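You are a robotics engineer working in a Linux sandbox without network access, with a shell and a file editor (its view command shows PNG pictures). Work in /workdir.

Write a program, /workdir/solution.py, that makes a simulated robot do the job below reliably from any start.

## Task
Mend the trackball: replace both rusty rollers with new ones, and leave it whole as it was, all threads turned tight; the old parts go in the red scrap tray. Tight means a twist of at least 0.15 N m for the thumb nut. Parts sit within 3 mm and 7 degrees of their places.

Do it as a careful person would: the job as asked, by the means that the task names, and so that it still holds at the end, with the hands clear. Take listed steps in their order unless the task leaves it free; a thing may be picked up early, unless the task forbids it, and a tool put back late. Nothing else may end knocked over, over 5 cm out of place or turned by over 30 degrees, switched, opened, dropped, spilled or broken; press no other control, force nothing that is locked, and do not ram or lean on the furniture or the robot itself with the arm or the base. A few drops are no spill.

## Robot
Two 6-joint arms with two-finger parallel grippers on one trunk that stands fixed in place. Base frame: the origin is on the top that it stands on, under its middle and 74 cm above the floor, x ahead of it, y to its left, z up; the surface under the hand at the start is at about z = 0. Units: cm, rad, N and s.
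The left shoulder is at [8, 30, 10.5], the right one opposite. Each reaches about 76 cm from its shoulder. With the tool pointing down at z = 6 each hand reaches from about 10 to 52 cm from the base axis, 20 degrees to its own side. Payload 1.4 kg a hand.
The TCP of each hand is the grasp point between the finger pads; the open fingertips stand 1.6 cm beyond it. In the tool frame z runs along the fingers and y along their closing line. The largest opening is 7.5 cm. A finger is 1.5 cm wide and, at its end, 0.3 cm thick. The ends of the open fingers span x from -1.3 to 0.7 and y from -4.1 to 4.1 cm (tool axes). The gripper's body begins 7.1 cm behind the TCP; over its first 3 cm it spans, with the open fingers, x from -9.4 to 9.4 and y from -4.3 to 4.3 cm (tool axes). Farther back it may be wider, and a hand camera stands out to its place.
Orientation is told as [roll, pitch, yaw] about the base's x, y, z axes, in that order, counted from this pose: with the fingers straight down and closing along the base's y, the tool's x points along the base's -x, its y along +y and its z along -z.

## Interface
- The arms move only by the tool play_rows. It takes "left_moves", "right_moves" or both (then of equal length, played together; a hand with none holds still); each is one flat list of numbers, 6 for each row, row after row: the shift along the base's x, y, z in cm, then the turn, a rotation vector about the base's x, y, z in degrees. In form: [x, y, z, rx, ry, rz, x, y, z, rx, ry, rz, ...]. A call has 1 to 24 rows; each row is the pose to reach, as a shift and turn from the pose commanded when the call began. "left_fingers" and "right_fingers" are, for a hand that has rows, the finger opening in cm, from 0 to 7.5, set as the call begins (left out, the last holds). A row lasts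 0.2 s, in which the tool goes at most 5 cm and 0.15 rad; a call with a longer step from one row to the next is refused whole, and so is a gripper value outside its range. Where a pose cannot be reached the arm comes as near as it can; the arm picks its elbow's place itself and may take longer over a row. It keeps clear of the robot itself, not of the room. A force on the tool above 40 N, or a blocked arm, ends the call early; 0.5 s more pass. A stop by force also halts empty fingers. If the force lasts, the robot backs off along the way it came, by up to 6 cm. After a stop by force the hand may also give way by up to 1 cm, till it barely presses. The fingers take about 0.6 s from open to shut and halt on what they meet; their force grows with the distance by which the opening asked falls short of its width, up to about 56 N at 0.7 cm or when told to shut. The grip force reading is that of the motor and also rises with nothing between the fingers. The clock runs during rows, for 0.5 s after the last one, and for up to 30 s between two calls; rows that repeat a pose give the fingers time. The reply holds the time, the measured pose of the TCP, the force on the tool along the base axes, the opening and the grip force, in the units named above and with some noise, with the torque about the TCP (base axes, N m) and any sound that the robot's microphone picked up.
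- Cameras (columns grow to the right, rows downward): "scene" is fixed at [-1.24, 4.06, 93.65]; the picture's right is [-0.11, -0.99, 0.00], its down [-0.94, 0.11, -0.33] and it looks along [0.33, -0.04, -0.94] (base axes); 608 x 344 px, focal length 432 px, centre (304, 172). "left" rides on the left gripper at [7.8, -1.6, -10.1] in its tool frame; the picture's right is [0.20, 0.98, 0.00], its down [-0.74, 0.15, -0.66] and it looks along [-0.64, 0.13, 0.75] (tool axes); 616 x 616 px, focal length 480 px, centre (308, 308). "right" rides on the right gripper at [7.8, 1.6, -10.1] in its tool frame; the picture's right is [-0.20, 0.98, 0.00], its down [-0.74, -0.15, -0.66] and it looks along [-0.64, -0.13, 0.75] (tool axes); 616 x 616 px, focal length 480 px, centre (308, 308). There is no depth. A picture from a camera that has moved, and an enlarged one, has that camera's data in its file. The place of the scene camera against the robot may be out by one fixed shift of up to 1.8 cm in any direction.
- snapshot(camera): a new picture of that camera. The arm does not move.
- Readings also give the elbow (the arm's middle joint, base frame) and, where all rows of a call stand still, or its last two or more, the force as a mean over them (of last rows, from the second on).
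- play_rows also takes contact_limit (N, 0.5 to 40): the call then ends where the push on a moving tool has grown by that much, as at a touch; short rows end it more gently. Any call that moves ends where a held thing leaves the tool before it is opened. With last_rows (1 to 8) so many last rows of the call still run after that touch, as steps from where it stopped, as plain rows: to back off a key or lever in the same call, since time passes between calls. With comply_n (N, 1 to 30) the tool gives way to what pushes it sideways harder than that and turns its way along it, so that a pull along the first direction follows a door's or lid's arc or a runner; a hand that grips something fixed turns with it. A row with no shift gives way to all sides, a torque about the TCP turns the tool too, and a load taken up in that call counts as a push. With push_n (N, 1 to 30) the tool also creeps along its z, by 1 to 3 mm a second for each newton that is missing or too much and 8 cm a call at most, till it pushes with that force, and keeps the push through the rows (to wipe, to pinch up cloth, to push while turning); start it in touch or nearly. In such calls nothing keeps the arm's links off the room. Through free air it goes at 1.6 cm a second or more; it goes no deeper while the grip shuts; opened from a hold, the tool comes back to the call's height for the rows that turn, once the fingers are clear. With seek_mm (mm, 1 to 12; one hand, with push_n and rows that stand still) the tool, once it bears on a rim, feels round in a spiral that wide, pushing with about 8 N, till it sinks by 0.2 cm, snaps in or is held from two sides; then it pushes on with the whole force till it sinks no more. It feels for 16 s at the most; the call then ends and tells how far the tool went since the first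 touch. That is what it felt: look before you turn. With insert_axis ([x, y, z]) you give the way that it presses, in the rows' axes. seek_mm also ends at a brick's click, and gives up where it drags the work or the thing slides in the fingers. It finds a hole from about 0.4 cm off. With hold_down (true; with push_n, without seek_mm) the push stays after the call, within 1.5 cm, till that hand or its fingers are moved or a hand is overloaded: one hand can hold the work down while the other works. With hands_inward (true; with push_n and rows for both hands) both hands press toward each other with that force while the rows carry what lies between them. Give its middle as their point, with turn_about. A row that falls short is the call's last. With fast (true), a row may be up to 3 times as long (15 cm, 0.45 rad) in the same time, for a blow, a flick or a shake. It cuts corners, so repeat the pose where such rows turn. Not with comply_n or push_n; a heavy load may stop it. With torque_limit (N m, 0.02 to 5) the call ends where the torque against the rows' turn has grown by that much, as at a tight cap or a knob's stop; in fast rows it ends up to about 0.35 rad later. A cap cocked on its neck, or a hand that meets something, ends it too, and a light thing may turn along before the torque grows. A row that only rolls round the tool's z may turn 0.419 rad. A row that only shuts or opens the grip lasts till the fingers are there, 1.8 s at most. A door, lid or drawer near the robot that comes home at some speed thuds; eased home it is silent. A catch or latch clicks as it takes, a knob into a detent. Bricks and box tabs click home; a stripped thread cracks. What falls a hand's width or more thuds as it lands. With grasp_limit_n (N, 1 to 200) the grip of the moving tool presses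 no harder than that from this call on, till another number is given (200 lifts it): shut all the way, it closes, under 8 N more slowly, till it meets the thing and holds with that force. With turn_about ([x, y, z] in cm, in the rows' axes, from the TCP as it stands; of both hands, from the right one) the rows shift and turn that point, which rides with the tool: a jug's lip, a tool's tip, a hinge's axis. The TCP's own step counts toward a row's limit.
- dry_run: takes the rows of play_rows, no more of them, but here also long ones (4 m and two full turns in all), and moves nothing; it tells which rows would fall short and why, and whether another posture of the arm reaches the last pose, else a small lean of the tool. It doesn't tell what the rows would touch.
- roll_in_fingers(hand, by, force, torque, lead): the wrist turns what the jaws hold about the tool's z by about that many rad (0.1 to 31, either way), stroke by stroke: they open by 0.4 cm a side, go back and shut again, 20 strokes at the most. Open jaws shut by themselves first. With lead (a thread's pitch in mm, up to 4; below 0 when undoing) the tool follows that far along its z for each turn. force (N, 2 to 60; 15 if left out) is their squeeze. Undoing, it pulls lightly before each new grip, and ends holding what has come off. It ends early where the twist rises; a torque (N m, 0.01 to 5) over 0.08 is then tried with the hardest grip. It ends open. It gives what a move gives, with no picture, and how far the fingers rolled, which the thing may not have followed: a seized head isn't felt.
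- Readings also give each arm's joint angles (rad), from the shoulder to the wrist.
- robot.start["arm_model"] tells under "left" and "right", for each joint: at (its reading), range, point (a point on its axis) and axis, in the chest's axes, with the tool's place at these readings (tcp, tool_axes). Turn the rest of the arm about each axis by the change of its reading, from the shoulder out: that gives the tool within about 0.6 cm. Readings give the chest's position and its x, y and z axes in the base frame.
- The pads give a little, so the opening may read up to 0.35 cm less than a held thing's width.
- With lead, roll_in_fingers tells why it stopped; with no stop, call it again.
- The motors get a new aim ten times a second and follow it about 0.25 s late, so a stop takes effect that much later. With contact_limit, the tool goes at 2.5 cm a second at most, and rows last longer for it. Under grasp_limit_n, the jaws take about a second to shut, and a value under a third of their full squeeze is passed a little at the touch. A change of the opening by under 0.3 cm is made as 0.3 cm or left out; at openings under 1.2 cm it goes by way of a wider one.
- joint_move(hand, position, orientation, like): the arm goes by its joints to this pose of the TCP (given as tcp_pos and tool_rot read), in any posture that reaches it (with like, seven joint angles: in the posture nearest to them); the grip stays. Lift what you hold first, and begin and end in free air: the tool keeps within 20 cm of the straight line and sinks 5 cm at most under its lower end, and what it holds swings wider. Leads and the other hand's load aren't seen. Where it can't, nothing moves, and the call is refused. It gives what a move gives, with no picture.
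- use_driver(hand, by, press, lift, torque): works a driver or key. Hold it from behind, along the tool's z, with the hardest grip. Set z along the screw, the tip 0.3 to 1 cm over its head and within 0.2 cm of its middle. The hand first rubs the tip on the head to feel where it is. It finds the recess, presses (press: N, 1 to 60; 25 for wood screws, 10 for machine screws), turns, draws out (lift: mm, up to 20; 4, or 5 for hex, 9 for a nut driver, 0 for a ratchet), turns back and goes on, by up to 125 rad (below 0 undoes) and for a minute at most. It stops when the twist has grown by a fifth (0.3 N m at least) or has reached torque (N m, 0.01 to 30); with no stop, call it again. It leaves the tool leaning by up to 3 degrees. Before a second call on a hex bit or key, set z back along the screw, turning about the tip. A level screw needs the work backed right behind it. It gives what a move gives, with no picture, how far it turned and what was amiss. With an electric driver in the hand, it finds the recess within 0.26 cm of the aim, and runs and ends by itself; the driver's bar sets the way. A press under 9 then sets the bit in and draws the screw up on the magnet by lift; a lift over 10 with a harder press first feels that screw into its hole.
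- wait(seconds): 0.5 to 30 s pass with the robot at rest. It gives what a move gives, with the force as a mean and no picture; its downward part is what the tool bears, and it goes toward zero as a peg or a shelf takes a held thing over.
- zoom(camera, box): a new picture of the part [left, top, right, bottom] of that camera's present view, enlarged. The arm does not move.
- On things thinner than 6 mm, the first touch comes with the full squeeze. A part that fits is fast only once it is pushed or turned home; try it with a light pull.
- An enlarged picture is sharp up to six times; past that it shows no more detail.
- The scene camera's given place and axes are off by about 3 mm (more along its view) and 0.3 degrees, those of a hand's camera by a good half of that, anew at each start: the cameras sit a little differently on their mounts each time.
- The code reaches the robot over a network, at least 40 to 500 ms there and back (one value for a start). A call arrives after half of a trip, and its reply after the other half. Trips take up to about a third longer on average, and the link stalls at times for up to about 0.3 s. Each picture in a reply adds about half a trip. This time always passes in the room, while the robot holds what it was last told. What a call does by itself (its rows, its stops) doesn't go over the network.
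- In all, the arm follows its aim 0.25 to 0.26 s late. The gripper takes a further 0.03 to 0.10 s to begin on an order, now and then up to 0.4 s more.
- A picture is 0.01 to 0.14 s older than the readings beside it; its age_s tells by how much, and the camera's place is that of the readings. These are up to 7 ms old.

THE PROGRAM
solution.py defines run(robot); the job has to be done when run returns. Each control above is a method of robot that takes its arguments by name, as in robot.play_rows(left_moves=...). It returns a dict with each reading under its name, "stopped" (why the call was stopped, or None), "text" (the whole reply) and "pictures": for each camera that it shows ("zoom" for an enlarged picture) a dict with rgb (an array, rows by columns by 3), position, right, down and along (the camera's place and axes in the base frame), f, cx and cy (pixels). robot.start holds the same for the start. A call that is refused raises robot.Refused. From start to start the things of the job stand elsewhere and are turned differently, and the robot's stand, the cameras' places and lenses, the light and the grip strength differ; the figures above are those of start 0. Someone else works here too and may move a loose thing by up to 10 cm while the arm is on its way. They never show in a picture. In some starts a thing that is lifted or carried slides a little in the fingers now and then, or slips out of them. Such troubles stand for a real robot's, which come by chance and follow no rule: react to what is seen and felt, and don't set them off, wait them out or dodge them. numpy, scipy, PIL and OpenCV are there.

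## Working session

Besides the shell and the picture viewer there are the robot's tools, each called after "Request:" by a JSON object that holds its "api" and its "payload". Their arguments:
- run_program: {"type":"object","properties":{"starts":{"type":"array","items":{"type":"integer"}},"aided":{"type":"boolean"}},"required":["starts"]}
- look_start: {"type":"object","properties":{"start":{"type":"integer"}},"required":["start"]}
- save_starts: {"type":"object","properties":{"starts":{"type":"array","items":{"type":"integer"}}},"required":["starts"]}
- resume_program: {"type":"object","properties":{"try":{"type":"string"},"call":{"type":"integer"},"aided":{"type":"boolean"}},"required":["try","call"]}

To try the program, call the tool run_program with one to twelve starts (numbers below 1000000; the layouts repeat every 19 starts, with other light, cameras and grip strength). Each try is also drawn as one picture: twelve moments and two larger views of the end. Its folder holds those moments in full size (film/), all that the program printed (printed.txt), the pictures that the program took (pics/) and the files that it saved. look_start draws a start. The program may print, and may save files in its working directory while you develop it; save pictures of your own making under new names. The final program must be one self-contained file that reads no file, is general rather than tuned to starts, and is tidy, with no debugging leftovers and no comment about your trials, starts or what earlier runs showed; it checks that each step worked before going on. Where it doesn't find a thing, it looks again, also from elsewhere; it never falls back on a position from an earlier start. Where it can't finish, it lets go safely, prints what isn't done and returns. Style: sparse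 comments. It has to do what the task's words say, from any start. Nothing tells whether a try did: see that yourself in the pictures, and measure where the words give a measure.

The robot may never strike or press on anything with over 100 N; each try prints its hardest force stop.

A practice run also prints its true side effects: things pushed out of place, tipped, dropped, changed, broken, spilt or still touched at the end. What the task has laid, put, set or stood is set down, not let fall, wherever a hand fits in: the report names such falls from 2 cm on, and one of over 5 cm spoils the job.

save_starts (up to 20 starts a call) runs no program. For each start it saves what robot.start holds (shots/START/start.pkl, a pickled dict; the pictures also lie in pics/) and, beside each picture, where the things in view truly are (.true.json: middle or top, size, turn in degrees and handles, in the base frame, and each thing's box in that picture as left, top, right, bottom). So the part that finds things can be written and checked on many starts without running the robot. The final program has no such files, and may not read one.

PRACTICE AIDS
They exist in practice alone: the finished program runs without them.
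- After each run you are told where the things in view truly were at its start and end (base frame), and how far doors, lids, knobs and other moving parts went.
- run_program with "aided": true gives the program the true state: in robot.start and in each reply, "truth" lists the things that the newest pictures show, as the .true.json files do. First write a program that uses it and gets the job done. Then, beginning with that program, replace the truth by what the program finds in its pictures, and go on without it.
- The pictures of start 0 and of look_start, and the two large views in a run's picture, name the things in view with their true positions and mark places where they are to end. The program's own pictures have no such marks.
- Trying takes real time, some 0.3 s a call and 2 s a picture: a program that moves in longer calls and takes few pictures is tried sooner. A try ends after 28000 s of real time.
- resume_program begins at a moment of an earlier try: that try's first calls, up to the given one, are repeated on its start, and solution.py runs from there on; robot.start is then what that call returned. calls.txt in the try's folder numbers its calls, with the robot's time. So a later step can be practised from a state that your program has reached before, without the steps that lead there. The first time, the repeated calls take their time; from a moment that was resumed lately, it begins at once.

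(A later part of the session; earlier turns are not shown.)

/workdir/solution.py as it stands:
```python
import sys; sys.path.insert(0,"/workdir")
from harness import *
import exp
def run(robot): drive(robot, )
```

```bash
cd /workdir; ls; wc -l src/*.py; cat build.sh drv.sh; cat src/d_arm.py
```

```text
__pycache__
build.sh
drv.sh
dv.py
ed.py
exp.py
harness.py
job.py
lg.py
mont.py
obs_tiles.pkl
old
pics
runs
shots
show.py
solution.py
src
start0
sv.py
t1.py
t10.py
t11.py
t12.py
t2.py
t3.py
t4.py
t5.py
t6.py
t7.py
t8.py
t9.py
v
  214 src/a_geom.py
  166 src/b_models.py
  266 src/c_view.py
  314 src/d_arm.py
  288 src/e_bench.py
  465 src/f_job.py
 1713 total
#!/bin/bash
cd /workdir; cat src/*.py > job.py
#!/bin/bash
# drv.sh 'args for drive'
cd /workdir; ./build.sh
printf 'import sys; sys.path.insert(0,"/workdir")\nfrom harness import *\nimport exp\ndef run(robot): drive(robot, %s)\n' "$1" > solution.py
python -c "import job" 


# ---------------------------------------------------------------- arms

JOINTS = [0, 1, 3, 4, 5, 6]
FRICTION = np.array([4.0, 10.0, 6.0, 4.5, 5.0, 4.5]) * 1e-3
BENT = 0.35
PLAY = np.array([2.0, 4.0, 3.0, 3.0, 3.0, 3.0]) * 1e-3


def read_tool(reply, hand):
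    return frame(reply[hand + "_tcp_pos"], Rotation.from_euler("xyz", reply[hand + "_tool_rot"]).as_matrix() @ DOWN)


def lever(r):
    """Turns a shift and turn about one point into those about a point r from it."""
    A = np.eye(6)
    A[:3, 3:] = np.cross(np.eye(3), r).T
    return A


def blend(a, b, step=0.12):
    n = int(np.abs((b - a) * (1.4, 1.4, 1.2, 1, 1, 0.9)).max() / step) + 1
    return [a + (b - a) * (k + 1) / n for k in range(n)]


def root(covariance):
    value, axes = np.linalg.eigh(covariance)
    return axes * np.sqrt(np.maximum(value, 1e-12))


class Arm:
    """One arm, commanded in the trackball's frame. A filter learns from pictures how its readings err."""

    def __init__(self, robot, hand):
        self.robot, self.hand, self.reply = robot, hand, robot.start
        model, chest = robot.start["arm_model"][hand], robot.start
        body = frame(chest["chest position"], np.array(chest["chest axes"]).T)
        self.zero, self.range = np.array(model["at"])[JOINTS], np.array(model["range"])[JOINTS]
        self.points = apply(body, model["point"])[JOINTS]
        self.axes = unit(np.array(model["axis"])[JOINTS] @ body[:3, :3].T)
        self.home = body @ frame(model["tcp"], Rotation.from_matrix(np.array(model["tool_axes"]).T).as_matrix())
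        self.q = self.invert(read_tool(robot.start, hand), self.zero, self.read)
        self.aim, self.way = self.q.copy(), np.zeros(6)
        self.lag = np.array([-FRICTION, FRICTION])
        self.stated_mount = inv(read_tool(robot.start, hand)) @ View(robot.start["pictures"][hand]).pose
        self.mount, self.base, self.calibrated = self.stated_mount, np.eye(4), False
        # errors: lasting joint offsets, passing ones, the stand's place, the camera's mount, the case's play
        self.error = np.zeros(27)
        self.doubt = np.diag(np.r_[0.025, 0.025, 0.03, 0.04, 0.05, 0.05, PLAY,
                                   2.0, 2.0, 0.2, 0.003, 0.003, 0.05, [0.06] * 3, [0.003] * 3, 0.04, 0.04, 0.004] ** 2)
        self.parked = self.above(frame((25, 33 * np.sign(self.points[0, 1]), 10), pointing(0)), 5)

    @property
    def width(self):
        return self.reply[self.hand + "_width"]

    @property
    def stand(self):
        return nudge(self.base, self.error[12:18])

    @property
    def shoulder(self):
        return apply(self.stand, self.points[0])

    def chain(self, q):
        M, axes, points = np.eye(4), [], []
        for axis, point, angle in zip(self.axes, self.points, q - self.zero):
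            axes.append(M[:3, :3] @ axis), points.append(apply(M, point))
            R = turn(axis * angle)
            M = M @ frame(point - R @ point, R)
        return M @ self.home, axes, points

    def joints(self, q):
        return apply(self.stand, self.chain(q)[2])

    def elbow_room(self, q):
        return WALL[0].distance(self.joints(q)[2:3])[0] - 5.5

    def read(self, q):
        """The tool's pose as the motors tell it, and its Jacobian."""
        M, axes, points = self.chain(q)
        return M, np.vstack([np.cross(axes, M[:3, 3] - points).T, np.transpose(axes)])

    def true(self, q):
        M, J = self.read(q + self.error[:6] + self.error[6:12])
        B = self.stand
        return B @ M, np.vstack([B[:3, :3] @ J[:3], B[:3, :3] @ J[3:]])

    @property
    def tool(self):
        return self.true(self.q)[0]

    @property
    def lens(self):
        return nudge(self.mount, self.error[18:24])

    @staticmethod
    def invert(goal, q, model):
        weight = np.array([1, 1, 1, 20, 20, 20])
        for _ in range(30):
            M, J = model(q)
            e, J = gap(goal, M) * weight, J * weight[:, None]
            if norm(e) < 2e-3:
                return q
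            step = np.linalg.solve(J.T @ J + 0.3 * np.eye(6), J.T @ e)
            q = q + step * min(1, 0.4 / np.abs(step).max())
        return None

    def solve(self, goal, margin=0.025):
        """Joint angles that bring the tool to the goal, or None."""
        B = inv(self.stand) @ goal
        out = heading(B[:3, 3] - self.points[0])
        q = self.zero.copy()
        q[0] += out * self.axes[0, 2]
        q[5] += wrap(heading(B[:3, 1]) - np.pi / 2 - out) * self.axes[5, 2]
        q = self.invert(goal, q, self.true)
        if q is None or self.elbow_room(q) < 2.5 or self.bend(q) < BENT:
            return None
        return q if np.all(self.limited(q, margin) == q) else None

    def misread(self, q):
        """By how much the real angles exceed the readings, which err in the tool's lean far more than in its place."""
        offsets = self.error[:6]
        shift = self.home[:3, 3] - self.chain(self.zero + offsets)[0][:3, 3]
        return offsets + np.linalg.lstsq(self.read(q + offsets)[1], np.r_[shift, 0, 0, 0], rcond=1e-4)[0]

    def bend(self, q):
        return q[2] + min(self.misread(q)[2] + 0.06, 0)

    def limited(self, q, margin):
        """The nearest angles that keep off the joints' stops, both as read and really."""
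        off = self.misread(q)
        return np.clip(q, self.range[:, 0] + margin - np.minimum(off + 0.02, 0), self.range[:, 1] - margin - np.maximum(off - 0.02, 0))

    def outward(self, point):
        return heading(np.asarray(point[:2]) - self.shoulder[:2])

    def yaw_at(self, place):
        """The way the hand faces, counted within half a turn of the way to a place."""
        out = self.outward(place[:3, 3])
        return out + wrap(facing(self.tool) - out)

    def upright(self, point, yaw):
        """The tool's pose at a point, leant outward little more than the wrist needs, or None."""
        for lean in range(4, 41, 2):
            M = frame(point, pointing(yaw, rad(lean), self.outward(point)))
            if self.solve(M, 0.08) is not None:
                return M

    def note(self, reply):
        self.reply = reply
        self.moved_to(self.invert(read_tool(reply, self.hand), self.aim, self.read))
        return reply

    def moved_to(self, q):
        keep = np.ones(27)
        keep[6:12] = np.exp(-norm((q - self.q) * (1, 1, 1, 1, 1, 0.3)) / 0.25)
        self.error *= keep
        self.doubt *= np.outer(keep, keep)
        self.doubt[6:12, 6:12] += np.diag(PLAY ** 2 * (1 - keep[6:12] ** 2))
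        self.q = q

    def send(self, aims, opening=None, **options):
        """Plays joint aims as rows, split where a step is too long."""
        poses, last, stride = [], self.aim, 3 if options.get("fast") else 1
        for aim in aims:
            d = gap(self.read(aim)[0], self.read(last)[0])
            n = int(max(norm(d[:3]) / 4.8, norm(d[3:]) / 0.147) / stride) + 1
            poses += [last + (aim - last) * (k + 1) / n for k in range(n)]
            last = aim
        if opening is not None:
            options[self.hand + "_fingers"] = float(np.clip(opening, 0, 7.5))
        for k in range(0, len(poses), 24):
            origin = self.read(self.aim)[0]
            rows = np.array([gap(self.read(q)[0], origin) for q in poses[k:k + 24]])
            rows[:, 3:] = np.degrees(rows[:, 3:])
            reply = self.robot.play_rows(**{self.hand + "_moves": rows.ravel().tolist()}, **options)
            self.aim = poses[k:k + 24][-1]
            self.note(reply)
            if reply["stopped"] or "out of reach" in reply["text"]:
                self.aim = self.q.copy()
                return False
        return True

    def follow(self, path, learn=True, **options):
        """Leads the joints along a path, with each aim ahead by what friction takes."""
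        steps = np.diff([self.q] + list(path), axis=0)
        aims, way = [], np.zeros(6)
        for q, step in zip(path, steps):
            way = np.where(np.abs(step) > 3e-4, np.sign(step), way)
            aims.append(q + np.where(way > 0, self.lag[1], np.where(way < 0, self.lag[0], self.lag.mean(0))))
        done = self.send(aims, **options)
        if done and learn:
            for j in np.flatnonzero(np.abs(steps.sum(0)) > 0.015):
                side = int(way[j] > 0)
                self.lag[side, j] += 0.3 * np.clip(self.aim[j] - self.q[j] - self.lag[side, j], -0.006, 0.006)
        self.way = np.where(way != 0, way, self.way)
        return done

    def line(self, goal, step=2.0):
        start = self.tool
        d = gap(goal, start)
        n = int(max(norm(d[:3]) / step, norm(d[3:]) / 0.13)) + 1
        path = [self.q]
        for k in range(n):
            path.append(self.invert(nudge(start, d * (k + 1) / n), path[-1], self.true))
            if path[-1] is None:
                raise Mishap("a place is out of the arm's reach")
        return [self.limited(q, 0.012) for q in path[1:]]

    def slide(self, goal, step=2.0, **options):
        return self.follow(self.line(goal, step), **options)

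    def lifted(self, q, height):
        """The same posture with the tool at least so high, leant outward where the arm needs it."""
        M = self.true(q)[0]
        M, across = raised(M, max(height - M[2, 3], 0)), flat(0, 0, 0, self.outward(M[:3, 3]))[:3, 1]
        for lean in np.arange(0, 1.2, 0.04):
            higher = self.invert(nudge(M, np.r_[0, 0, 0, -lean * across]), q, self.true)
            if higher is not None and self.bend(higher) > min(BENT, self.bend(q) - 0.01):
                return self.limited(higher, 0.02)
        raise Mishap("the arm can't rise there")

    def above(self, goal, height):
        q = self.solve(goal, 0.0)
        if q is None:
            raise Mishap("a place is out of the arm's reach")
        return self.lifted(q, goal[2, 3] + height)

    def settle(self, goal, within=0.04, tries=10):
        """Trims the tool's place, mostly with the wrist, whose friction leaves the finest steps."""
        push = np.zeros(6)
        for count in range(tries):
            M, J = self.true(self.q)
            e = gap(goal, M)
            if norm(e[:3] * (1, 1, 0.3)) < within + 0.001 * count ** 2 and norm(e[3:]) < 0.02 or norm(e[:3]) > 1.2:
                break
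            weight = np.array([1, 1, 0.3, 2, 2, 2])
            free = np.ones(6, bool)
            for _ in range(2):
                step = np.zeros(6)
                step[free] = np.linalg.lstsq(J[:, free] * weight[:, None], e * weight, rcond=None)[0]
                free &= np.abs(step) > (0.003, 0.005, 0.004, 0, 0, 0.005)
            way = np.sign(step) * (np.abs(step) > 8e-4)
            push = np.clip(np.where(way == np.sign(push), push + 0.7 * step, 1e-6 * way), -0.025, 0.025)
            aim = self.q + step + push + np.where(way > 0, self.lag[1], np.where(way < 0, self.lag[0], self.lag.mean(0)))
            self.send([self.limited(aim, 0.004)])
        return gap(goal, self.tool)

    def grip(self, opening, force=200):
        self.send([self.q + self.lag.mean(0)] * 2, opening, grasp_limit_n=force)
        return self.width

    def look(self):
        view = View(self.robot.snapshot(camera=self.hand)["pictures"][self.hand])
        self.moved_to(self.invert(view.pose @ inv(self.stated_mount), self.q, self.read))
        view.pose = self.lens
        view.free[int(0.78 * view.size[1]):] = 0
        for side in (-1, 1):
            P = finger_points(self.width, side)
            heel = np.array([(0.7, 2.3, -5), (0.7, 0, -5), (-5.5, 0, -5), (0.7, 2.3, -7), (0.7, 0, -7), (-5.5, 0, -7)])
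            heel = (heel + (0, self.width / 2, 0)) * (1, side, 1)
            view.block(P[[0, 1, 3, 4, 5, 6, 7, 8]])
            view.block(np.vstack([P[[1, 2, 4, 7]], heel]))
        view.pose = self.tool @ self.lens
        return view

    def find_mount(self, picture):
        """Measures where the camera sits, from the open fingers in its picture."""
        view = View(picture)
        view.pose = self.stated_mount
        fit = Fit([view], fingers(self.width), np.eye(4), np.r_[[0.2] * 3, [0.002] * 3]).search()
        self.mount = inv(fit.pose) @ self.stated_mount
        return fit.quality

    def allow(self, shift, angle, play=False):
        """Allows that the board may have been pushed so far, or the case within its play on the board."""
        H = np.zeros((27, 3))
        H[[12, 13, 17, 24, 25, 26], [0, 1, 2] * 2] = np.outer((1, play), (shift, shift, angle)).ravel()
        H[12:14, 2] = np.cross(Z * angle, self.base[:3, 3])[:2]
        self.doubt += H @ H.T

    def sensitivity(self, on_board):
        """How landmarks seem to shift and turn about their origin with each of the errors."""
        M, J = self.true(self.q)
        eye = (M @ self.lens)[:3, 3]
        J = lever(-M[:3, 3]) @ J
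        return np.c_[-J, -J, -lever(-self.base[:3, 3]), -lever(-eye) @ np.kron(np.eye(2), M[:3, :3]),
                     np.eye(6)[:, [0, 1, 5]] * on_board]

    def sight(self, view, shape, on_board, least=0.35):
        """Fits landmarks in the view and corrects the arm and the view by them. None if they aren't seen."""
        H, guess = self.sensitivity(on_board), flat(*self.error[24:26], 0, self.error[26]) if on_board else HERE
        expected = H @ self.doubt @ H.T
        loose = expected + np.diag(np.r_[[0.05] * 3, [0.002] * 3] ** 2)
        fit = Fit([view], shape, guess, root(loose))
        if len(view.edges(shape, guess)) < 40:
            return None
        if norm(loose[:3, :3]) < 0.3 ** 2:
            fit.refine()
        if fit.quality < 0.5:
            fit = Fit([view], shape, guess, root(2 * loose)).search()
        if fit.quality < least or fit.count < 40:
            return None
        prior = inv(fit.slack @ fit.slack.T)
        learnt = inv(fit.covariance) - prior
        noise = inv(learnt + 1e-3 * prior)
        seen = noise @ inv(fit.covariance) @ gap(fit.pose, guess)
        gain = self.doubt @ H.T @ inv(expected + noise)
        self.error += gain @ seen
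        self.doubt = (np.eye(27) - gain @ H) @ self.doubt
        view.pose = self.tool @ self.lens
        return fit
```

```bash
cd /workdir; cat src/e_bench.py
```

```text
# ---------------------------------------------------------------- keeping track of the bench

def grid(xs, ys):
    return np.stack(np.meshgrid(xs, ys), -1).reshape(-1, 2).astype(float)


CELLS = grid(np.arange(-14, 14.1), np.arange(-36, 36.1))
CELLS = np.c_[CELLS, np.full(len(CELLS), BOARD_Z)]


class Thing:
    """A part and its pose. Seated things serve as landmarks; a lost one has to be found before it is used."""

    def __init__(self, part, pose=None):
        self.part, self.pose = part, pose
        self.seated, self.lost = pose is not None, pose is None
        self.missed = []

    def seen_at(self, pose):
        self.pose, self.lost, self.seated = pose, False, False
        for seat in self.part.seats:
            if self.part is NUT:
                seat = raised(seat, np.clip(pose[2, 3] - LID_Z, 0, THREAD))
            shift, angle = self.part.off(pose, seat)
            if shift < 0.25 and angle < 0.08:
                self.pose, self.seated = seat, True

    def trust(self, fit):
        """How far a fit is to be believed: less if little of it shows, or where the thing has been missed before."""
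        missed = sum(norm(fit.pose[:3, 3] - p) < 1.5 for p in self.missed)
        return fit.quality * min(fit.share / 0.7, 1) ** 0.3 - 0.06 * missed

    def at(self, seat):
        return self.seated and norm(self.pose[:2, 3] - seat[:2, 3]) < 0.3


class Bench:
    """What is known of the things, the looks that keep it true, and safe ways for the arms between them."""

    def __init__(self, robot):
        self.robot, self.arms = robot, [Arm(robot, hand) for hand in HANDS]
        self.arm = self.load = self.held = None
        self.clutter = np.full(len(CELLS), 0.3)
        self.cover, self.ball, self.tray = Thing(COVER, HERE), Thing(BALL, BALL_SEAT), Thing(TRAY)
        self.nuts, self.rusty = [Thing(NUT, M) for M in STUDS], [Thing(RUSTY, M) for M in SEATS]
        self.new = [Thing(NEW), Thing(NEW)]
        self.things = [self.cover, self.ball, self.tray] + self.nuts + self.rusty + self.new

    def case(self, but=None):
        """The base and what is seated in it."""
        things = [t for t in self.things if t.seated and t is not but and not t.at(BALL_REST)
                  and not (self.cover.seated and t.part in (NEW, RUSTY))]
        return [(BASE, HERE)] + ([] if self.cover.seated else INSIDE) + [(t.part.shape, t.pose) for t in things]

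    def loose(self, but=None):
        things = [t for t in self.things if t is not but and not t.lost and (not t.seated or t.at(BALL_REST))]
        return [(t.part.shape, t.pose) for t in things] + ([] if self.cover.seated else [IDLER])

    def shapes(self, but=None):
        return AROUND + self.case(but) + self.loose(but)

    def height(self, P):
        """The height of what a loose thing would lie on."""
        z = np.where(np.abs(P[:, :2]).max(1) < HALF, FLOOR_Z, ground(P))
        for thing, half, top in ((self.tray, (7.3, 4.85), TRAY_FLOOR), (self.cover, (HALF, HALF), LID_Z)):
            if not thing.lost and thing is not self.load:
                z[np.all(np.abs(apply(inv(thing.pose), P)[:, :2]) < half, 1)] = thing.pose[2, 3] + top
        return z

    def room(self, arm, but, P):
        """How far points are from all that an arm must not touch."""
        others = [(HAND, a.true(a.parked)[0]) for a in self.arms if a is not arm]
        group = Group(self.shapes(but) + others + [LEAFLET, WALL, (TRUNK, arm.stand)])
        return np.minimum(group.distance(P.reshape(-1, 3)).reshape(P.shape[:-1]), P[..., 2])

    def travel(self, goal, opening=None):
        """Takes the working arm to joint angles, no higher than it must."""
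        arm, best = self.arm, None
        points = hand_points(arm.width, opening or arm.width)
        if self.load:
            points = np.vstack([points, apply(self.held, self.load.part.shape.skin)])
        for height in np.arange(min(arm.tool[2, 3], arm.true(goal)[0][2, 3]), 19, 1.5):
            level = [arm.lifted(q, height) for q in [arm.q] + blend(arm.q, goal)]
            path = blend(arm.q, level[0], 0.04) + level + level[-1:] + blend(level[-1], goal, 0.04)
            room = self.room(arm, self.load, np.array([apply(arm.true(q)[0], points) for q in level])).min(1)
            room = np.minimum(room, [arm.elbow_room(q) for q in level])
            cost = np.sum(np.maximum(1.6 - room, 0) ** 2) + 0.1 * height
            if best is None or cost < best[0]:
                best = cost, path
            if room.min() > 1.6:
                break
        if not arm.follow(best[1], opening=opening):
            raise Mishap("the arm was stopped on its way")

    def rest(self):
        if self.arm and np.abs(self.arm.q - self.arm.parked).max() > 0.1:
            self.travel(self.arm.parked)

    def use(self, arm):
        if arm is not self.arm:
            self.rest()
            self.arm = arm
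        if not arm.calibrated:
            for twist in (0, 0.8, -0.8):
                self.peer((0, 0), twist, 14 if twist else 16, needed=True)
            arm.calibrated = True

    def hover(self, point, twist, height):
        """Takes the hand to where its camera looks down on a place. False if it can't get there."""
        arm = self.arm
        out = arm.outward(point)
        for back in (3, 6, 9, 0, -3):
            goal = arm.upright(np.r_[point - back * flat(0, 0, 0, out)[:2, 0], height], out + twist)
            if goal is not None and self.room(arm, self.load, apply(goal, hand_points(arm.width))).min() > 2.5:
                self.travel(arm.solve(goal))
                return True
        return False

    def peer(self, point, twist=0.0, height=13, needed=False):
        return self.look(needed=needed) if self.hover(point, twist, height) else None

    def look(self, but=None, needed=False):
        """A hand picture, whose landmarks correct the arm; its screens are all things but one."""
        arm = self.arm
        view, case = arm.look(), self.case(but)
        if self.load:
            self.load.pose = arm.tool @ self.held
        others = self.loose() + ([(but.part.shape, but.pose)] if but and but.seated else [])
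        view.screens = Group(others + AROUND)
        if not arm.sight(view, Group(case), False) and needed and len(view.edges(Group(case), HERE)) > 100:
            arm.allow(1.5, 0.05)
            if not arm.sight(view, Group(case), False, 0.45):
                for each in self.arms:
                    each.allow(3, 0.08)
                    each.calibrated = False
                raise Mishap("the trackball was not where it had been")
        view.screens = Group(others + case)
        arm.sight(view, Group(AROUND), True)
        if self.load:
            self.load.pose = arm.tool @ self.held
        self.note_clutter(view)
        view.screens = Group(self.shapes(but))
        return view

    def note_clutter(self, view):
        view.screens = Group(self.shapes())
        seen = view.sees(CELLS + 0.05 * Z) & (norm(CELLS - view.pose[:3, 3], axis=1) < view.f / 12)
        self.clutter[seen] += 0.6 * (1 - view.share("bare", CELLS[seen, None]) - self.clutter[seen])

    def find_board(self):
        """Looks down on the bench with either hand till the trackball shows."""
        for arm in self.arms:
            self.rest()
            self.arm = arm
            for x, y in ((33, 3), (33, 16), (33, -10), (22, 3)):
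                for each in self.arms:
                    each.base = flat(-x, -y)
                if not self.hover((0, 0), 0, 18):
                    continue
                fits = detect(arm.look(), WHOLE, lambda P: np.zeros(len(P)), lambda P: norm(P[:, :2], axis=1) < 14)
                if fits:
                    pose = max(fits, key=lambda fit: fit.quality).pose
                    arm.base = inv(flat(*pose[:2, 3], 0, heading(pose[:3, 0]))) @ arm.base
                    self.use(arm)
                    for each in self.arms:
                        each.base = each.base if each is arm else arm.stand
                    return
        raise Mishap("the trackball is not to be seen")

    def scene_views(self):
        """Enlarged pictures of the bench from the scene camera, lined up on the trackball, less the arms."""
        whole, views = View(self.robot.start["pictures"]["scene"]), []
        whole.pose = self.arm.stand @ whole.pose
        for centre in grid((-13, 6), (-26, -4, 18)):
            uv = whole.project(np.c_[centre + 13 * grid((-1, 1), (-1, 1)), [2] * 4])
            corners = np.r_[np.clip(uv.min(0), 0, whole.size - 20), np.clip(uv.max(0), 20, whole.size)]
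            view = View(self.robot.zoom(camera="scene", box=[int(c) for c in corners])["pictures"]["zoom"])
            view.pose, view.screens = self.arm.stand @ view.pose, Group(self.loose())
            for arm in self.arms:
                joints = arm.joints(arm.q)
                for link in zip(joints, joints[1:]):
                    view.block(np.vstack([joint + LINK.skin() for joint in link]), 1)
                for solid in HAND.solids:
                    view.block(apply(arm.tool, solid.skin()), 1)
            views.append(view)
        fit = Fit(views, Group(AROUND + self.case()), HERE, np.r_[1.5, 1.5, 1.0, 0.005, 0.005, 0.03]).search()
        for view in views:
            view.pose = inv(fit.pose) @ view.pose
            self.note_clutter(view)
        return views

    def outlooks(self, near):
        """Pictures in which to search, the handiest first."""
        if near is not None:
            for twist in (0, 1.3, -1.3):
                yield self.peer(near, twist)
        self.rest()
        yield from self.scene_views()
        for twist in (0, 1.4, -1.4):
            for point in np.array([(-14, -26), (-20, -12), (0, -14), (6, -28), (10, -4), (0, 0),
                                   (8, 10), (-4, 12), (-18, 4), (-12, 24), (4, 26)], float):
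                if not self.load:
                    self.use(min(self.arms, key=lambda arm: norm(arm.shoulder[:2] - point)))
                yield self.peer(point, twist)

    def spot(self, view, thing):
        """The best fit of a thing anywhere in a view, other than where something else is."""
        part = thing.part
        taken = [t.pose[:3, 3] for t in self.things if t.part is part and t is not thing and not t.lost]

        def allowed(P):
            return np.all(np.abs(P[:, :2] + (8, 0)) < (25, 44), 1) & (norm(P[:, :2] - self.arm.stand[:2, 3], axis=1) > 6)

        def sunk(fit):
            return np.mean(view.screens.distance(apply(fit.pose, part.shape.skin)) < -0.8 * part.grain)

        view.screens = Group(self.shapes(thing))
        fits = [fit for fit in detect(view, part, self.height, allowed)
                if fit.quality > 0.5 and fit.share > 0.4 and (part is COVER or sunk(fit) < 0.1)
                and all(norm(fit.pose[:3, 3] - p) > 2 for p in taken)]
        return max(fits, key=thing.trust, default=None)

    def hunt(self, *things):
        """Searches for those of the things that are lost; the longer it takes, the less sure a find need be."""
        finds = {thing: [] for thing in things if thing.lost}
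        if not finds:
            return
        last = next(iter(finds)).pose
        for count, view in enumerate(self.outlooks(None if last is None else last[:2, 3])):
            for thing in list(finds):
                finds[thing].append(view and self.spot(view, thing))
                taken = [t.pose[:3, 3] for t in self.things if t.part is thing.part and not t.lost]
                fits = [fit for fit in finds[thing] if fit and all(norm(fit.pose[:3, 3] - p) > 2 for p in taken)]
                best = max(fits, key=thing.trust, default=None)
                if best and thing.trust(best) > 0.58 - 0.008 * count:
                    thing.seen_at(best.pose)
                    del finds[thing]
            if not finds:
                return
        raise Mishap(f"a {next(iter(finds)).part.name} is not to be found")

    def inspect(self, thing):
        """Measures a thing again from close by."""
        self.hunt(thing)
        point = thing.pose[:2, 3]
        if not self.load:
            self.use(min(self.arms, key=lambda arm: norm(arm.shoulder[:2] - point)))
        any(self.hover(point, twist, height) for height in (10, 14) for twist in (0, 1, -1))
        self.locate(thing)

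    def locate(self, thing, needed=False):
        """Measures a thing's pose from where the hand is."""
        part, guess = thing.part, thing.pose
        view = self.look(thing, needed)
        fit = match(view, part, guess, part.slack(guess, (0.35, 0.35, 0.25), np.array([0.2, 0.2, 0.3]) / (1 + 5 * part.grain)))
        if not fit or fit.quality < 0.5:
            fit = self.spot(view, thing) or fit
        if not fit:
            thing.lost, thing.seated = True, False
            thing.missed.append(guess[:3, 3])
            raise Mishap(f"a {part.name} is not where it was")
        thing.seen_at(fit.pose)
        if thing.seated:
            self.arm.sight(view, Group([(part.shape, thing.pose)]), thing.at(BALL_REST))
        else:
            thing.lost = True
            level = part.lying(*fit.pose[:2, 3], heading(fit.pose[:3, 0]), self.height(fit.pose[None, :3, 3])[0])
            thing.lost = False
            shift, angle = part.off(fit.pose, level)
            if shift < 0.3 and angle < 0.07:
                thing.pose = Fit([view], part.shape, level, part.slack(level, (0.2, 0.2, 0.08), (0.012, 0.012, 0.1))).refine((3, 2, 2)).pose
        return fit

    def check_load(self, needed=False):
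        """Measures how the load sits in the hand."""
        arm, thing = self.arm, self.load
        part, view = thing.part, self.look(needed=needed)
        view.screens = Group([])
        slack = part.slack(thing.pose, (0.1, 0.04, 0.1), (0.015, 0.03, 0.015), arm.tool[:3, :3])
        still = match(view, part, thing.pose, slack, 0.3, 0.48, wide=False)
        slid = match(view, part, thing.pose, 4 * slack, 0.3, 0.55)
        fit = slid if slid and (not still or slid.quality > still.quality + 0.04) else still
        if not fit or arm.width < 0.6 * part.width:
            raise Mishap(f"a {part.name} is not properly in the hand")
        thing.pose, self.held = fit.pose, inv(arm.tool) @ fit.pose
        return fit
```

```bash
cd /workdir; cat src/f_job.py
```

```text
# ---------------------------------------------------------------- the job

class Job(Bench):
    """The steps of the repair. Each starts from what is known, so it can be begun again after a mishap."""

    def stance(self, arm, thing, held, places):
        """The best of the (cost, pose) places for a thing so held, as (cost, pose, spin), or None."""
        part = thing.part
        options = [(cost, pose, spin) for cost, pose in places for spin in part.spins]
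        tools = np.array([pose @ spin for _, pose, spin in options]) @ inv(held)
        twist = np.array([abs(wrap(facing(M) - arm.outward(M[:3, 3]))) for M in tools])
        lean = np.arccos(np.clip(-tools[:, 2, 2], -1, 1))
        costs = np.array([o[0] for o in options]) + 2 * lean + 0.1 * twist ** 2
        keep = np.flatnonzero((twist < 2.1) & (lean < 0.7) & (norm(tools[:, :2, 3] - arm.shoulder[:2], axis=1) < 58))
        keep = keep[np.argsort(costs[keep])[:300]]
        if not len(keep):
            return None
        points = hand_points(part.width, part.opening)
        room = self.room(arm, thing, np.array([apply(M, points) for M in tools[keep]]))
        wanted = np.interp(points[:, 2], (-7, 0, TIP), (1.6, 0.6, 0.25))
        costs[keep] += 3 * np.maximum(1 - room / wanted, 0).max(1) ** 2
        keep = keep[room.min(1) > -0.1]
        for k in keep[np.argsort(costs[keep])]:
            if all(arm.solve(raised(tools[k], h), 0.05) is not None for h in (min(part.rise, 4.5), 0)):
                return costs[k], options[k][1], options[k][2]

    def ways(self, holds):
        return [(cost, arm, held) for arm in self.arms for cost, held in holds]

    def plan(self, thing, places, ways=None):
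        """How to take a thing so that it can be put at one of the places: (cost, arm, held, spin), or None."""
        best = None
        for cost, arm, held in ways or self.ways(thing.part.holds):
            cost += 0.3 * (arm is not self.arm)
            take = (not best or cost < best[0]) and self.stance(arm, thing, held, [(cost, thing.pose)])
            give = take and (not best or take[0] < best[0]) and self.stance(arm, thing, held, places)
            if give and (not best or take[0] + give[0] < best[0]):
                best = take[0] + give[0], arm, held, take[2]
        return best

    def vacant(self, thing, places, margin, most=16):
        """The best of the (cost, pose) places at which a thing has room."""
        skin, poses = thing.part.shape.skin, np.array([pose for _, pose in places])
        group = Group([item for item in self.shapes(thing) if item[0] is not BOARD] + [LEAFLET])
        P = skin @ poses[:, :3, :3].transpose(0, 2, 1) + poses[:, None, :3, 3]
        room = group.distance(P.reshape(-1, 3)).reshape(len(poses), -1).min(1)
        costs = np.array([cost for cost, _ in places]) + 2 * np.maximum(1 - room / margin, 0) ** 2
        for k, pose in enumerate(poses):
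            under = thing.part.shape.bounds.distance(apply(inv(pose), CELLS)) < 1.2
            costs[k] += 0.3 * np.sum(self.clutter[under] ** 3)
        return [(costs[k], poses[k]) for k in np.argsort(costs) if room[k] > 0.3][:most]

    def spots(self, thing):
        """Free places on the board at which to leave a thing."""
        part = thing.part
        if part is COVER:
            places = [(0.04 * abs(x + 2) + 0.03 * abs(y), part.lying(x, y))
                      for x, y in grid(range(-8, 9), np.r_[-30:-14, 15:31]) if (x + y) % 2 == 0]
            return self.vacant(thing, places, 1.5)
        points = [p for p in grid(range(-12, 12, 2), range(-30, 31, 2)) if np.abs(p).max() > 10]
        if part is NUT:
            places = self.vacant(thing, [(0.03 * norm(p - thing.pose[:2, 3]), part.lying(*p)) for p in points], 3.5, 6)
            return [(cost + 4 * drop, raised(pose, drop)) for cost, pose in places for drop in (0, 0.25, 0.5)]
        right = self.arms[1]
        places = [(0.03 * norm(p - (-10, -6)), part.lying(*p, right.outward(p))) for p in points if p[1] < 8]
        return [(cost + 0.2 * abs(twist), pose @ inv(part.rest) @ flat(0, 0, 0, twist) @ part.rest)
                for cost, pose in self.vacant(thing, places, 4.5, 6) for twist in (0, -0.8, 0.8, -1.55, 1.55)]

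    def tray_spots(self, thing):
        places = []
        for x, y in grid(np.arange(-4.5, 4.6, 1.5), (-1.5, 0, 1.5)):
            p = apply(self.tray.pose, (x, y, TRAY_FLOOR + 0.1))
            overhang = ground(p + np.sign(p) * (1.5, 1.5, 0)) < p[2] - 1
            for yaw in np.arange(4) * np.pi / 2 + heading(self.tray.pose[:3, 0]):
                centred = RUSTY.lying(p[0], p[1], yaw, p[2]) @ frame(0.7 * X)
                places.append((3 * overhang + 0.3 * abs(abs(x) - 3) / 3, centred))
        self.clutter[self.tray.part.shape.bounds.distance(apply(inv(self.tray.pose), CELLS)) < 1] = 0
        return self.vacant(thing, places, 1.6, 30)

    def take(self, thing, places, ways=None):
        """Picks a thing up so that it can be put at one of the places."""
        part = thing.part
        for _ in range(3):
            self.hunt(thing)
            plan, before = self.plan(thing, places, ways), thing.pose
            if not plan:
                self.inspect(thing)
                raise Mishap(f"no hand can get at a {part.name}")
            _, arm, held, spin = plan
            self.use(arm)
            grasp = spin @ inv(held)
            self.travel(arm.above(thing.pose @ grasp, 4.5), part.opening)
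            self.locate(thing, thing.seated and not thing.at(BALL_REST))
            if np.dot(part.off(thing.pose, before), (1, 4)) < 0.7:
                break
        for height in (2.0, 0.5):
            before = thing.pose
            self.descend(thing.pose @ grasp, height, 0.08)
            self.locate(thing)
            if np.dot(part.off(thing.pose, before), (1, 3)) > 1.2:
                raise Mishap(f"a {part.name} has moved")
        self.descend(thing.pose @ grasp, 0, 0.05)
        if abs(arm.grip(0, part.force) - part.width) > 0.4 and abs(arm.grip(0, part.force) - part.width) > 0.4:
            raise Mishap(f"the fingers missed a {part.name}")
        self.lift(thing, thing.pose @ spin)

    def lift(self, thing, pose):
        arm = self.arm
        self.load, self.held, thing.seated = thing, inv(arm.tool) @ pose, False
        top = raised(arm.tool, thing.part.rise)
        arm.slide(raised(arm.tool, 1.0), 0.4)
        arm.slide(top, 1.0)
        self.check_load()

    def descend(self, goal, height, within):
        goal = raised(goal, height)
        if not self.arm.slide(goal, 0.7) or norm(self.arm.settle(goal, within)[:3]) > 0.6:
            raise Mishap("the hand was stopped on its way down")

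    def line_up(self, pose, stops):
        """Brings the load over a pose, then down by stages."""
        self.travel(self.arm.above(pose @ inv(self.held), self.load.part.rise))
        self.check_load()
        for height in stops:
            self.descend(pose @ inv(self.held), height, 0.04)
            self.check_load()

    def let_go(self, pose):
        arm, thing = self.arm, self.load
        thing.pose, self.load = pose, None
        arm.grip(max(thing.part.opening, arm.width + 1))
        arm.slide(raised(arm.tool, 2.5), 0.8)
        self.locate(thing)

    def put(self, places, stops=()):
        choice = self.stance(self.arm, self.load, self.held, places)
        if not choice:
            raise Mishap(f"a {self.load.part.name} can't be put down as it is held")
        _, place, spin = choice
        self.line_up(place @ spin, stops)
        self.arm.slide(raised(place @ spin @ inv(self.held), -0.05), 0.5)
        self.let_go(place)

    def hold(self, thing, places, ways=None):
        """Sees to it that a thing is in the hand in a way that suits one of the places."""
        if self.load is thing and not self.stance(self.arm, thing, self.held, places):
            self.put(self.spots(thing))
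        if self.load is not thing:
            self.take(thing, places, ways)

    def set_aside(self, thing):
        self.hold(thing, self.spots(thing))
        self.put(self.spots(thing))

    def seat(self, thing, seat, ways=None):
        if not thing.at(seat):
            self.hold(thing, [(0, seat)], ways)
            self.put([(0, seat)], thing.part.stops)
        if not thing.at(seat):
            raise Mishap(f"a {thing.part.name} does not sit right")

    def in_tray(self, thing):
        return not thing.lost and thing is not self.load and np.all(
            np.abs(apply(inv(self.tray.pose) @ thing.pose, -0.7 * X)) < (7, 4.6, 3))

    def scrap(self, roller):
        self.hunt(self.tray, roller)
        if not self.in_tray(roller):
            self.hold(roller, self.tray_spots(roller))
            self.inspect(self.tray)
            self.put(self.tray_spots(roller))
        if not self.in_tray(roller):
            raise Mishap("a rusty roller is not in the tray")

    def fit_roller(self):
        """Seats one new roller, held with its disc toward the camera; one that lies the wrong way is turned first."""
        ways = self.ways(NEW.holds[:len(NEW.holds) // 2])
        seats = [seat for seat in SEATS if not any(roller.at(seat) for roller in self.new)]
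        for _ in range(3):
            rollers = [self.load] if self.load else [roller for roller in self.new if not roller.seated]
            if rollers and all(roller.lost for roller in rollers):
                self.hunt(rollers[0])
            rollers = [roller for roller in rollers if not roller.lost and not roller.seated]
            if not rollers:
                return
            choices = [(self.stance(self.arm, roller, self.held, [(0, seat)]) if self.load
                        else self.plan(roller, [(0, seat)], ways), roller, seat) for seat in seats for roller in rollers]
            choices = [(plan[0] + (seat is SEATS[1]), roller, seat) for plan, roller, seat in choices if plan]
            if choices:
                return self.seat(*min(choices, key=lambda choice: choice[0])[1:], ways)
            self.set_aside(rollers[0])
        raise Mishap("a new roller can't be brought to its bearings")

    def fit_ball(self):
        """Puts the ball back. If it has gone astray, the rollers are seen to first."""
        self.hunt(self.ball)
        if not self.ball.seated and self.ball is not self.load:
            self.seat(self.ball, BALL_REST)
            for roller in self.new:
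                self.inspect(roller)
        for _ in range(sum(not roller.seated for roller in self.new)):
            self.fit_roller()
        self.seat(self.ball, BALL_SEAT)

    # ------------------------------------------------------------ the nuts

    @staticmethod
    def span(arm, held, stud):
        """The least and the greatest yaw through which an arm can turn a nut so held."""
        out, ends = arm.outward(stud[:3, 3]), []
        for side in (-1, 1):
            twist = 0.0
            while twist < 2 and arm.solve(flat(*stud[:2, 3], LID_Z + 1, out + side * twist) @ inv(held), 0.04) is not None:
                twist += 0.1
            ends.append(out + side * (twist - 0.1))
        return ends

    def strokes(self, stud):
        """The ways to hold a nut on a stud; those that turn it farthest cost least."""
        ways = [(cost, np.diff(self.span(arm, held, stud))[0], arm, held) for cost, arm, held in self.ways(NUT.holds)]
        return [(4 + cost - span, arm, held) for cost, span, arm, held in ways if span > 1]

    def reach_nut(self, nut):
        """Sets the open fingers round a nut on its stud. Gives the hold and the ends of the stroke."""
        for _ in range(2):
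            _, arm, held = min(self.strokes(nut.pose), key=lambda way: way[0] + 0.4 * (way[1] is not self.arm))
            self.use(arm)
        yaws = self.span(arm, held, nut.pose)
        grasp = flat(0, 0, 0, np.mean(yaws)) @ inv(held)
        self.travel(arm.above(nut.pose @ grasp, 2.5), NUT.opening)
        self.gauge(nut)
        self.descend(nut.pose @ grasp, 1.2, 0.15)
        self.descend(nut.pose @ grasp, 0, 0.2)
        return held, *yaws

    def gauge(self, nut):
        """Measures how far a nut stands above the cover."""
        view = self.look(nut, True)
        fit = match(view, NUT, nut.pose, np.array([0.03, 0.03, 0.2, 0.01, 0.01, 1e-3]), 0.45)
        if fit:
            nut.pose = raised(nut.pose, fit.pose[2, 3] - nut.pose[2, 3])
        else:
            self.locate(nut)
        if not nut.seated:
            raise Mishap("a nut is not on its stud")
        return nut.pose[2, 3] - LID_Z

    def wind_back(self, nut, held, yaw, measure=False):
        """Opens the fingers and takes them back round a nut for the next stroke."""
        self.wind(nut, held, yaw, 0, 2, opening=NUT.opening, grasp_limit_n=200)
        for arm in self.arms:
            arm.allow(0.015, 0.004, play=True)
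        if measure:
            self.gauge(nut)
        else:
            self.look(needed=True)
        self.arm.settle(nut.pose @ flat(0, 0, 0, yaw) @ inv(held), 0.1, 3)
        return nut.pose[2, 3] - LID_Z

    def wind(self, nut, held, end, lead=0.0, pause=0, step=0.42, **options):
        """Turns the hand about a nut's axis to a yaw, rising by the lead. Gives the angle turned."""
        arm = self.arm
        start, path = arm.yaw_at(nut.pose), [arm.q]
        for yaw in np.linspace(start, end, int(abs(end - start) / step) + 2)[1:]:
            pose = raised(nut.pose, (yaw - start) * lead) @ flat(0, 0, 0, yaw)
            path.append(arm.invert(pose @ inv(held), path[-1], arm.true))
        if any(q is None for q in path):
            raise Mishap("a nut can't be turned from here")
        arm.follow(path[:1] * pause + path[1:], learn=False, fast=step > 0.15, **options)
        turned = arm.yaw_at(nut.pose) - start
        nut.pose = raised(nut.pose, turned * lead)
        return turned

    def stud_from_hand(self, nut):
        view = self.arm.look()
        view.screens = Group(self.loose() + AROUND + [(NUT.shape, raised(nut.pose, h)) for h in (0, 0.5)])
        fit = Fit([view], Group(self.case(nut)), HERE, np.r_[[0.2] * 3, [0.015] * 3]).search()
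        return apply(inv(self.arm.tool) @ fit.pose, nut.pose[:3, 3])

    def is_free(self, nut):
        """Pulls lightly on a gripped nut, by stages, and sees whether the case stays behind."""
        arm = self.arm
        start, before = arm.tool, self.stud_from_hand(nut)
        for rise in (0.3, 0.7):
            for _ in range(3):
                if gap(arm.tool, start)[2] < rise:
                    arm.send([arm.aim + arm.line(raised(arm.tool, 0.35))[-1] - arm.q])
            if gap(arm.tool, start)[2] < 0.6 * rise or self.stud_from_hand(nut)[2] - before[2] < 0.6 * rise:
                arm.slide(start, learn=False)
                return False
        return True

    def unscrew(self, nut):
        held, low, high = self.reach_nut(nut)
        counted = max(nut.pose[2, 3] - LID_Z, 0)
        for count in range(24):
            height = self.wind_back(nut, held, low, True)
            grasp = inv(self.arm.tool) @ nut.pose @ flat(0, 0, 0, low)
            counted += LEAD * self.wind(nut, held, high, LEAD, 2, opening=1.6 if counted < 0.07 or height < 0.05 else 2.0)
            if max(nut.pose[2, 3] - LID_Z, counted) > THREAD - 0.08 and self.is_free(nut):
                self.arm.grip(0, NUT.force)
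                return self.lift(nut, self.arm.tool @ frame(grasp[:3, 3] * (1, 0, 1), held[:3, :3]))
        raise Mishap("a nut does not come off")

    def remove_nut(self, nut):
        self.hunt(nut)
        if nut.seated:
            self.unscrew(nut)
        if self.load is nut or np.abs(nut.pose[:2, 3]).max() < HALF + 2:
            self.set_aside(nut)

    def start_nut(self, nut, stud):
        """Presses a nut on its stud and turns it till a light pull shows that the thread has caught."""
        top = raised(stud, THREAD)
        self.hold(nut, [(0, top)], self.strokes(stud))
        arm = self.arm
        for offset in ((0, 0), (0.1, 0), (-0.05, 0.09), (-0.05, -0.09)):
            low, high = self.span(arm, self.held, stud)
            start = top @ flat(*offset, 0, high)
            self.line_up(start, NUT.stops)
            self.descend(start @ inv(self.held), 0, 0.04)
            arm.slide(raised(start @ inv(self.held), -0.4), learn=False)
            nut.pose, nut.seated, self.load = top @ flat(*offset, -0.4), True, None
            self.wind(nut, self.held, low, LEAD, step=0.14)
            nut.pose = raised(top, (low - high) * LEAD)
            arm.slide(nut.pose @ flat(*offset, 0, low) @ inv(self.held), learn=False)
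            if not self.is_free(nut):
                arm.grip(NUT.opening)
                return
            self.lift(nut, arm.tool @ self.held)
        raise Mishap("a nut does not catch its thread")

    def twist_home(self, nut, held, end):
        """Turns a gripped nut on in small steps. True once it steadily takes the wanted twist."""
        arm, twists = self.arm, [0.0, 0.0]
        for yaw in np.arange(arm.yaw_at(nut.pose) - 0.08, end, -0.08):
            self.wind(nut, held, yaw)
            twists.append(arm.reply[arm.hand + "_ft_torque"][2])
            if np.median(twists[-3:]) > np.interp(np.sum(np.greater(twists, 0.2)), (3, 13), TIGHT):
                return True
            if len(twists) > 7 and max(twists[-4:]) < 0.14:
                break
        return False

    def tighten(self, nut):
        held, low, high = self.reach_nut(nut)
        arm = self.arm
        for _ in range(20):
            nut.pose = raised(nut.pose, max(LID_Z - nut.pose[2, 3], 0))
            if self.wind_back(nut, held, high) > 0.14 + (high - low) * LEAD:
                self.wind(nut, held, low, LEAD, 2, opening=2.0)
                continue
            arm.grip(0)
            self.wind(nut, held, low + 0.3, LEAD, step=0.08, torque_limit=0.12)
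            if self.twist_home(nut, held, low):
                arm.grip(0)
                arm.grip(NUT.opening)
                arm.slide(raised(arm.tool, 2.5), 0.8)
                if self.gauge(nut) > 0.22:
                    raise Mishap("a nut jams above the cover")
                return
        raise Mishap("a nut does not run down its thread")

    def fit_nut(self, nut, stud):
        self.hunt(nut)
        if not nut.seated:
            self.start_nut(nut, next(M for M in [stud] + STUDS if not any(other.at(M) for other in self.nuts)))
        self.tighten(nut)

    # ------------------------------------------------------------ the whole

    def unload(self):
        """Sets the load down without relying on how it sits in the hand."""
        arm, thing = self.arm, self.load
        choice = self.stance(arm, thing, self.held, self.spots(thing))
        if choice:
            self.travel(arm.above(choice[1] @ choice[2] @ inv(self.held), thing.part.rise))
        skin = apply(arm.tool @ self.held, thing.part.shape.skin)
        arm.slide(raised(arm.tool, 0.2 - np.min(skin[:, 2] - self.height(skin))), 0.4, contact_limit=12)
        thing.pose, thing.lost, self.load = arm.tool @ self.held, True, None

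    def recover(self, keep=True):
        """Lets go of what is not properly held and draws the hand back."""
        arm, thing = self.arm, self.load
        if thing:
            try:
                self.check_load()
            except Mishap:
                keep = False
            if arm.width < 0.6 * thing.part.width:
                thing.lost, self.load = True, None
        if self.load and not keep:
            self.draw_back()
            self.unload()
        if not self.load and arm.width < 7:
            arm.grip(arm.width + 1.2)
        self.draw_back()

    def draw_back(self):
        arm = self.arm
        arm.follow(blend(arm.q, arm.lifted(arm.q, min(arm.tool[2, 3] + 3, 12)), 0.03))

    def attempt(self, step, *things):
        """Does a step, beginning it again after a mishap. False if it can't be done."""
        for tries in range(8):
            for arm in self.arms:
                arm.allow(0.08, 0.003)
            try:
                if tries and self.arm:
                    self.recover(keep=tries % 3 > 0)
                step(*things)
                return True
            except (Mishap, self.robot.Refused) as mishap:
                print(f"Mishap: {mishap}")
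        return False

    def prepare(self):
        for arm in self.arms:
            arm.find_mount(self.robot.start["pictures"][arm.hand])
            arm.follow(blend(arm.q, arm.parked))

    def check_scrap(self, roller):
        if roller is not self.load:
            self.inspect(roller)
        self.scrap(roller)

    def stand_clear(self):
        if self.load:
            self.recover(keep=False)
        self.rest()

    def steps(self):
        """The steps, each with what it gets done."""
        yield "making ready", self.prepare
        yield "finding the trackball", self.find_board
        yield "finding the tray and the new rollers", self.hunt, self.tray, *self.new
        for thing in [self.tray] + self.new:
            yield "finding the tray and the new rollers", self.inspect, thing
        for nut in self.nuts[::-1]:
            yield "taking the nuts off", self.remove_nut, nut
        yield "taking the cover off", self.set_aside, self.cover
        yield "taking the ball out", self.seat, self.ball, BALL_REST
        for roller in self.rusty:
            yield "scrapping the rusty rollers", self.scrap, roller
        for _ in SEATS:
            yield "fitting the new rollers", self.fit_roller
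        yield "putting the ball back", self.fit_ball
        yield "putting the cover back", self.seat, self.cover, HERE
        for nut, stud in zip(self.nuts, STUDS):
            yield "turning the nuts on tight", self.fit_nut, nut, stud
        for roller in self.rusty:
            yield "checking the scrap tray", self.check_scrap, roller


def run(robot):
    job = Job(robot)
    steps = list(job.steps())
    while steps and job.attempt(*steps[0][1:]):
        steps.pop(0)
    undone = list(dict.fromkeys(step[0] for step in steps))
    if not job.attempt(job.stand_clear):
        undone.append("moving the hands clear")
    print("Not done: " + "; ".join(undone) if undone else "The trackball is mended.")
```

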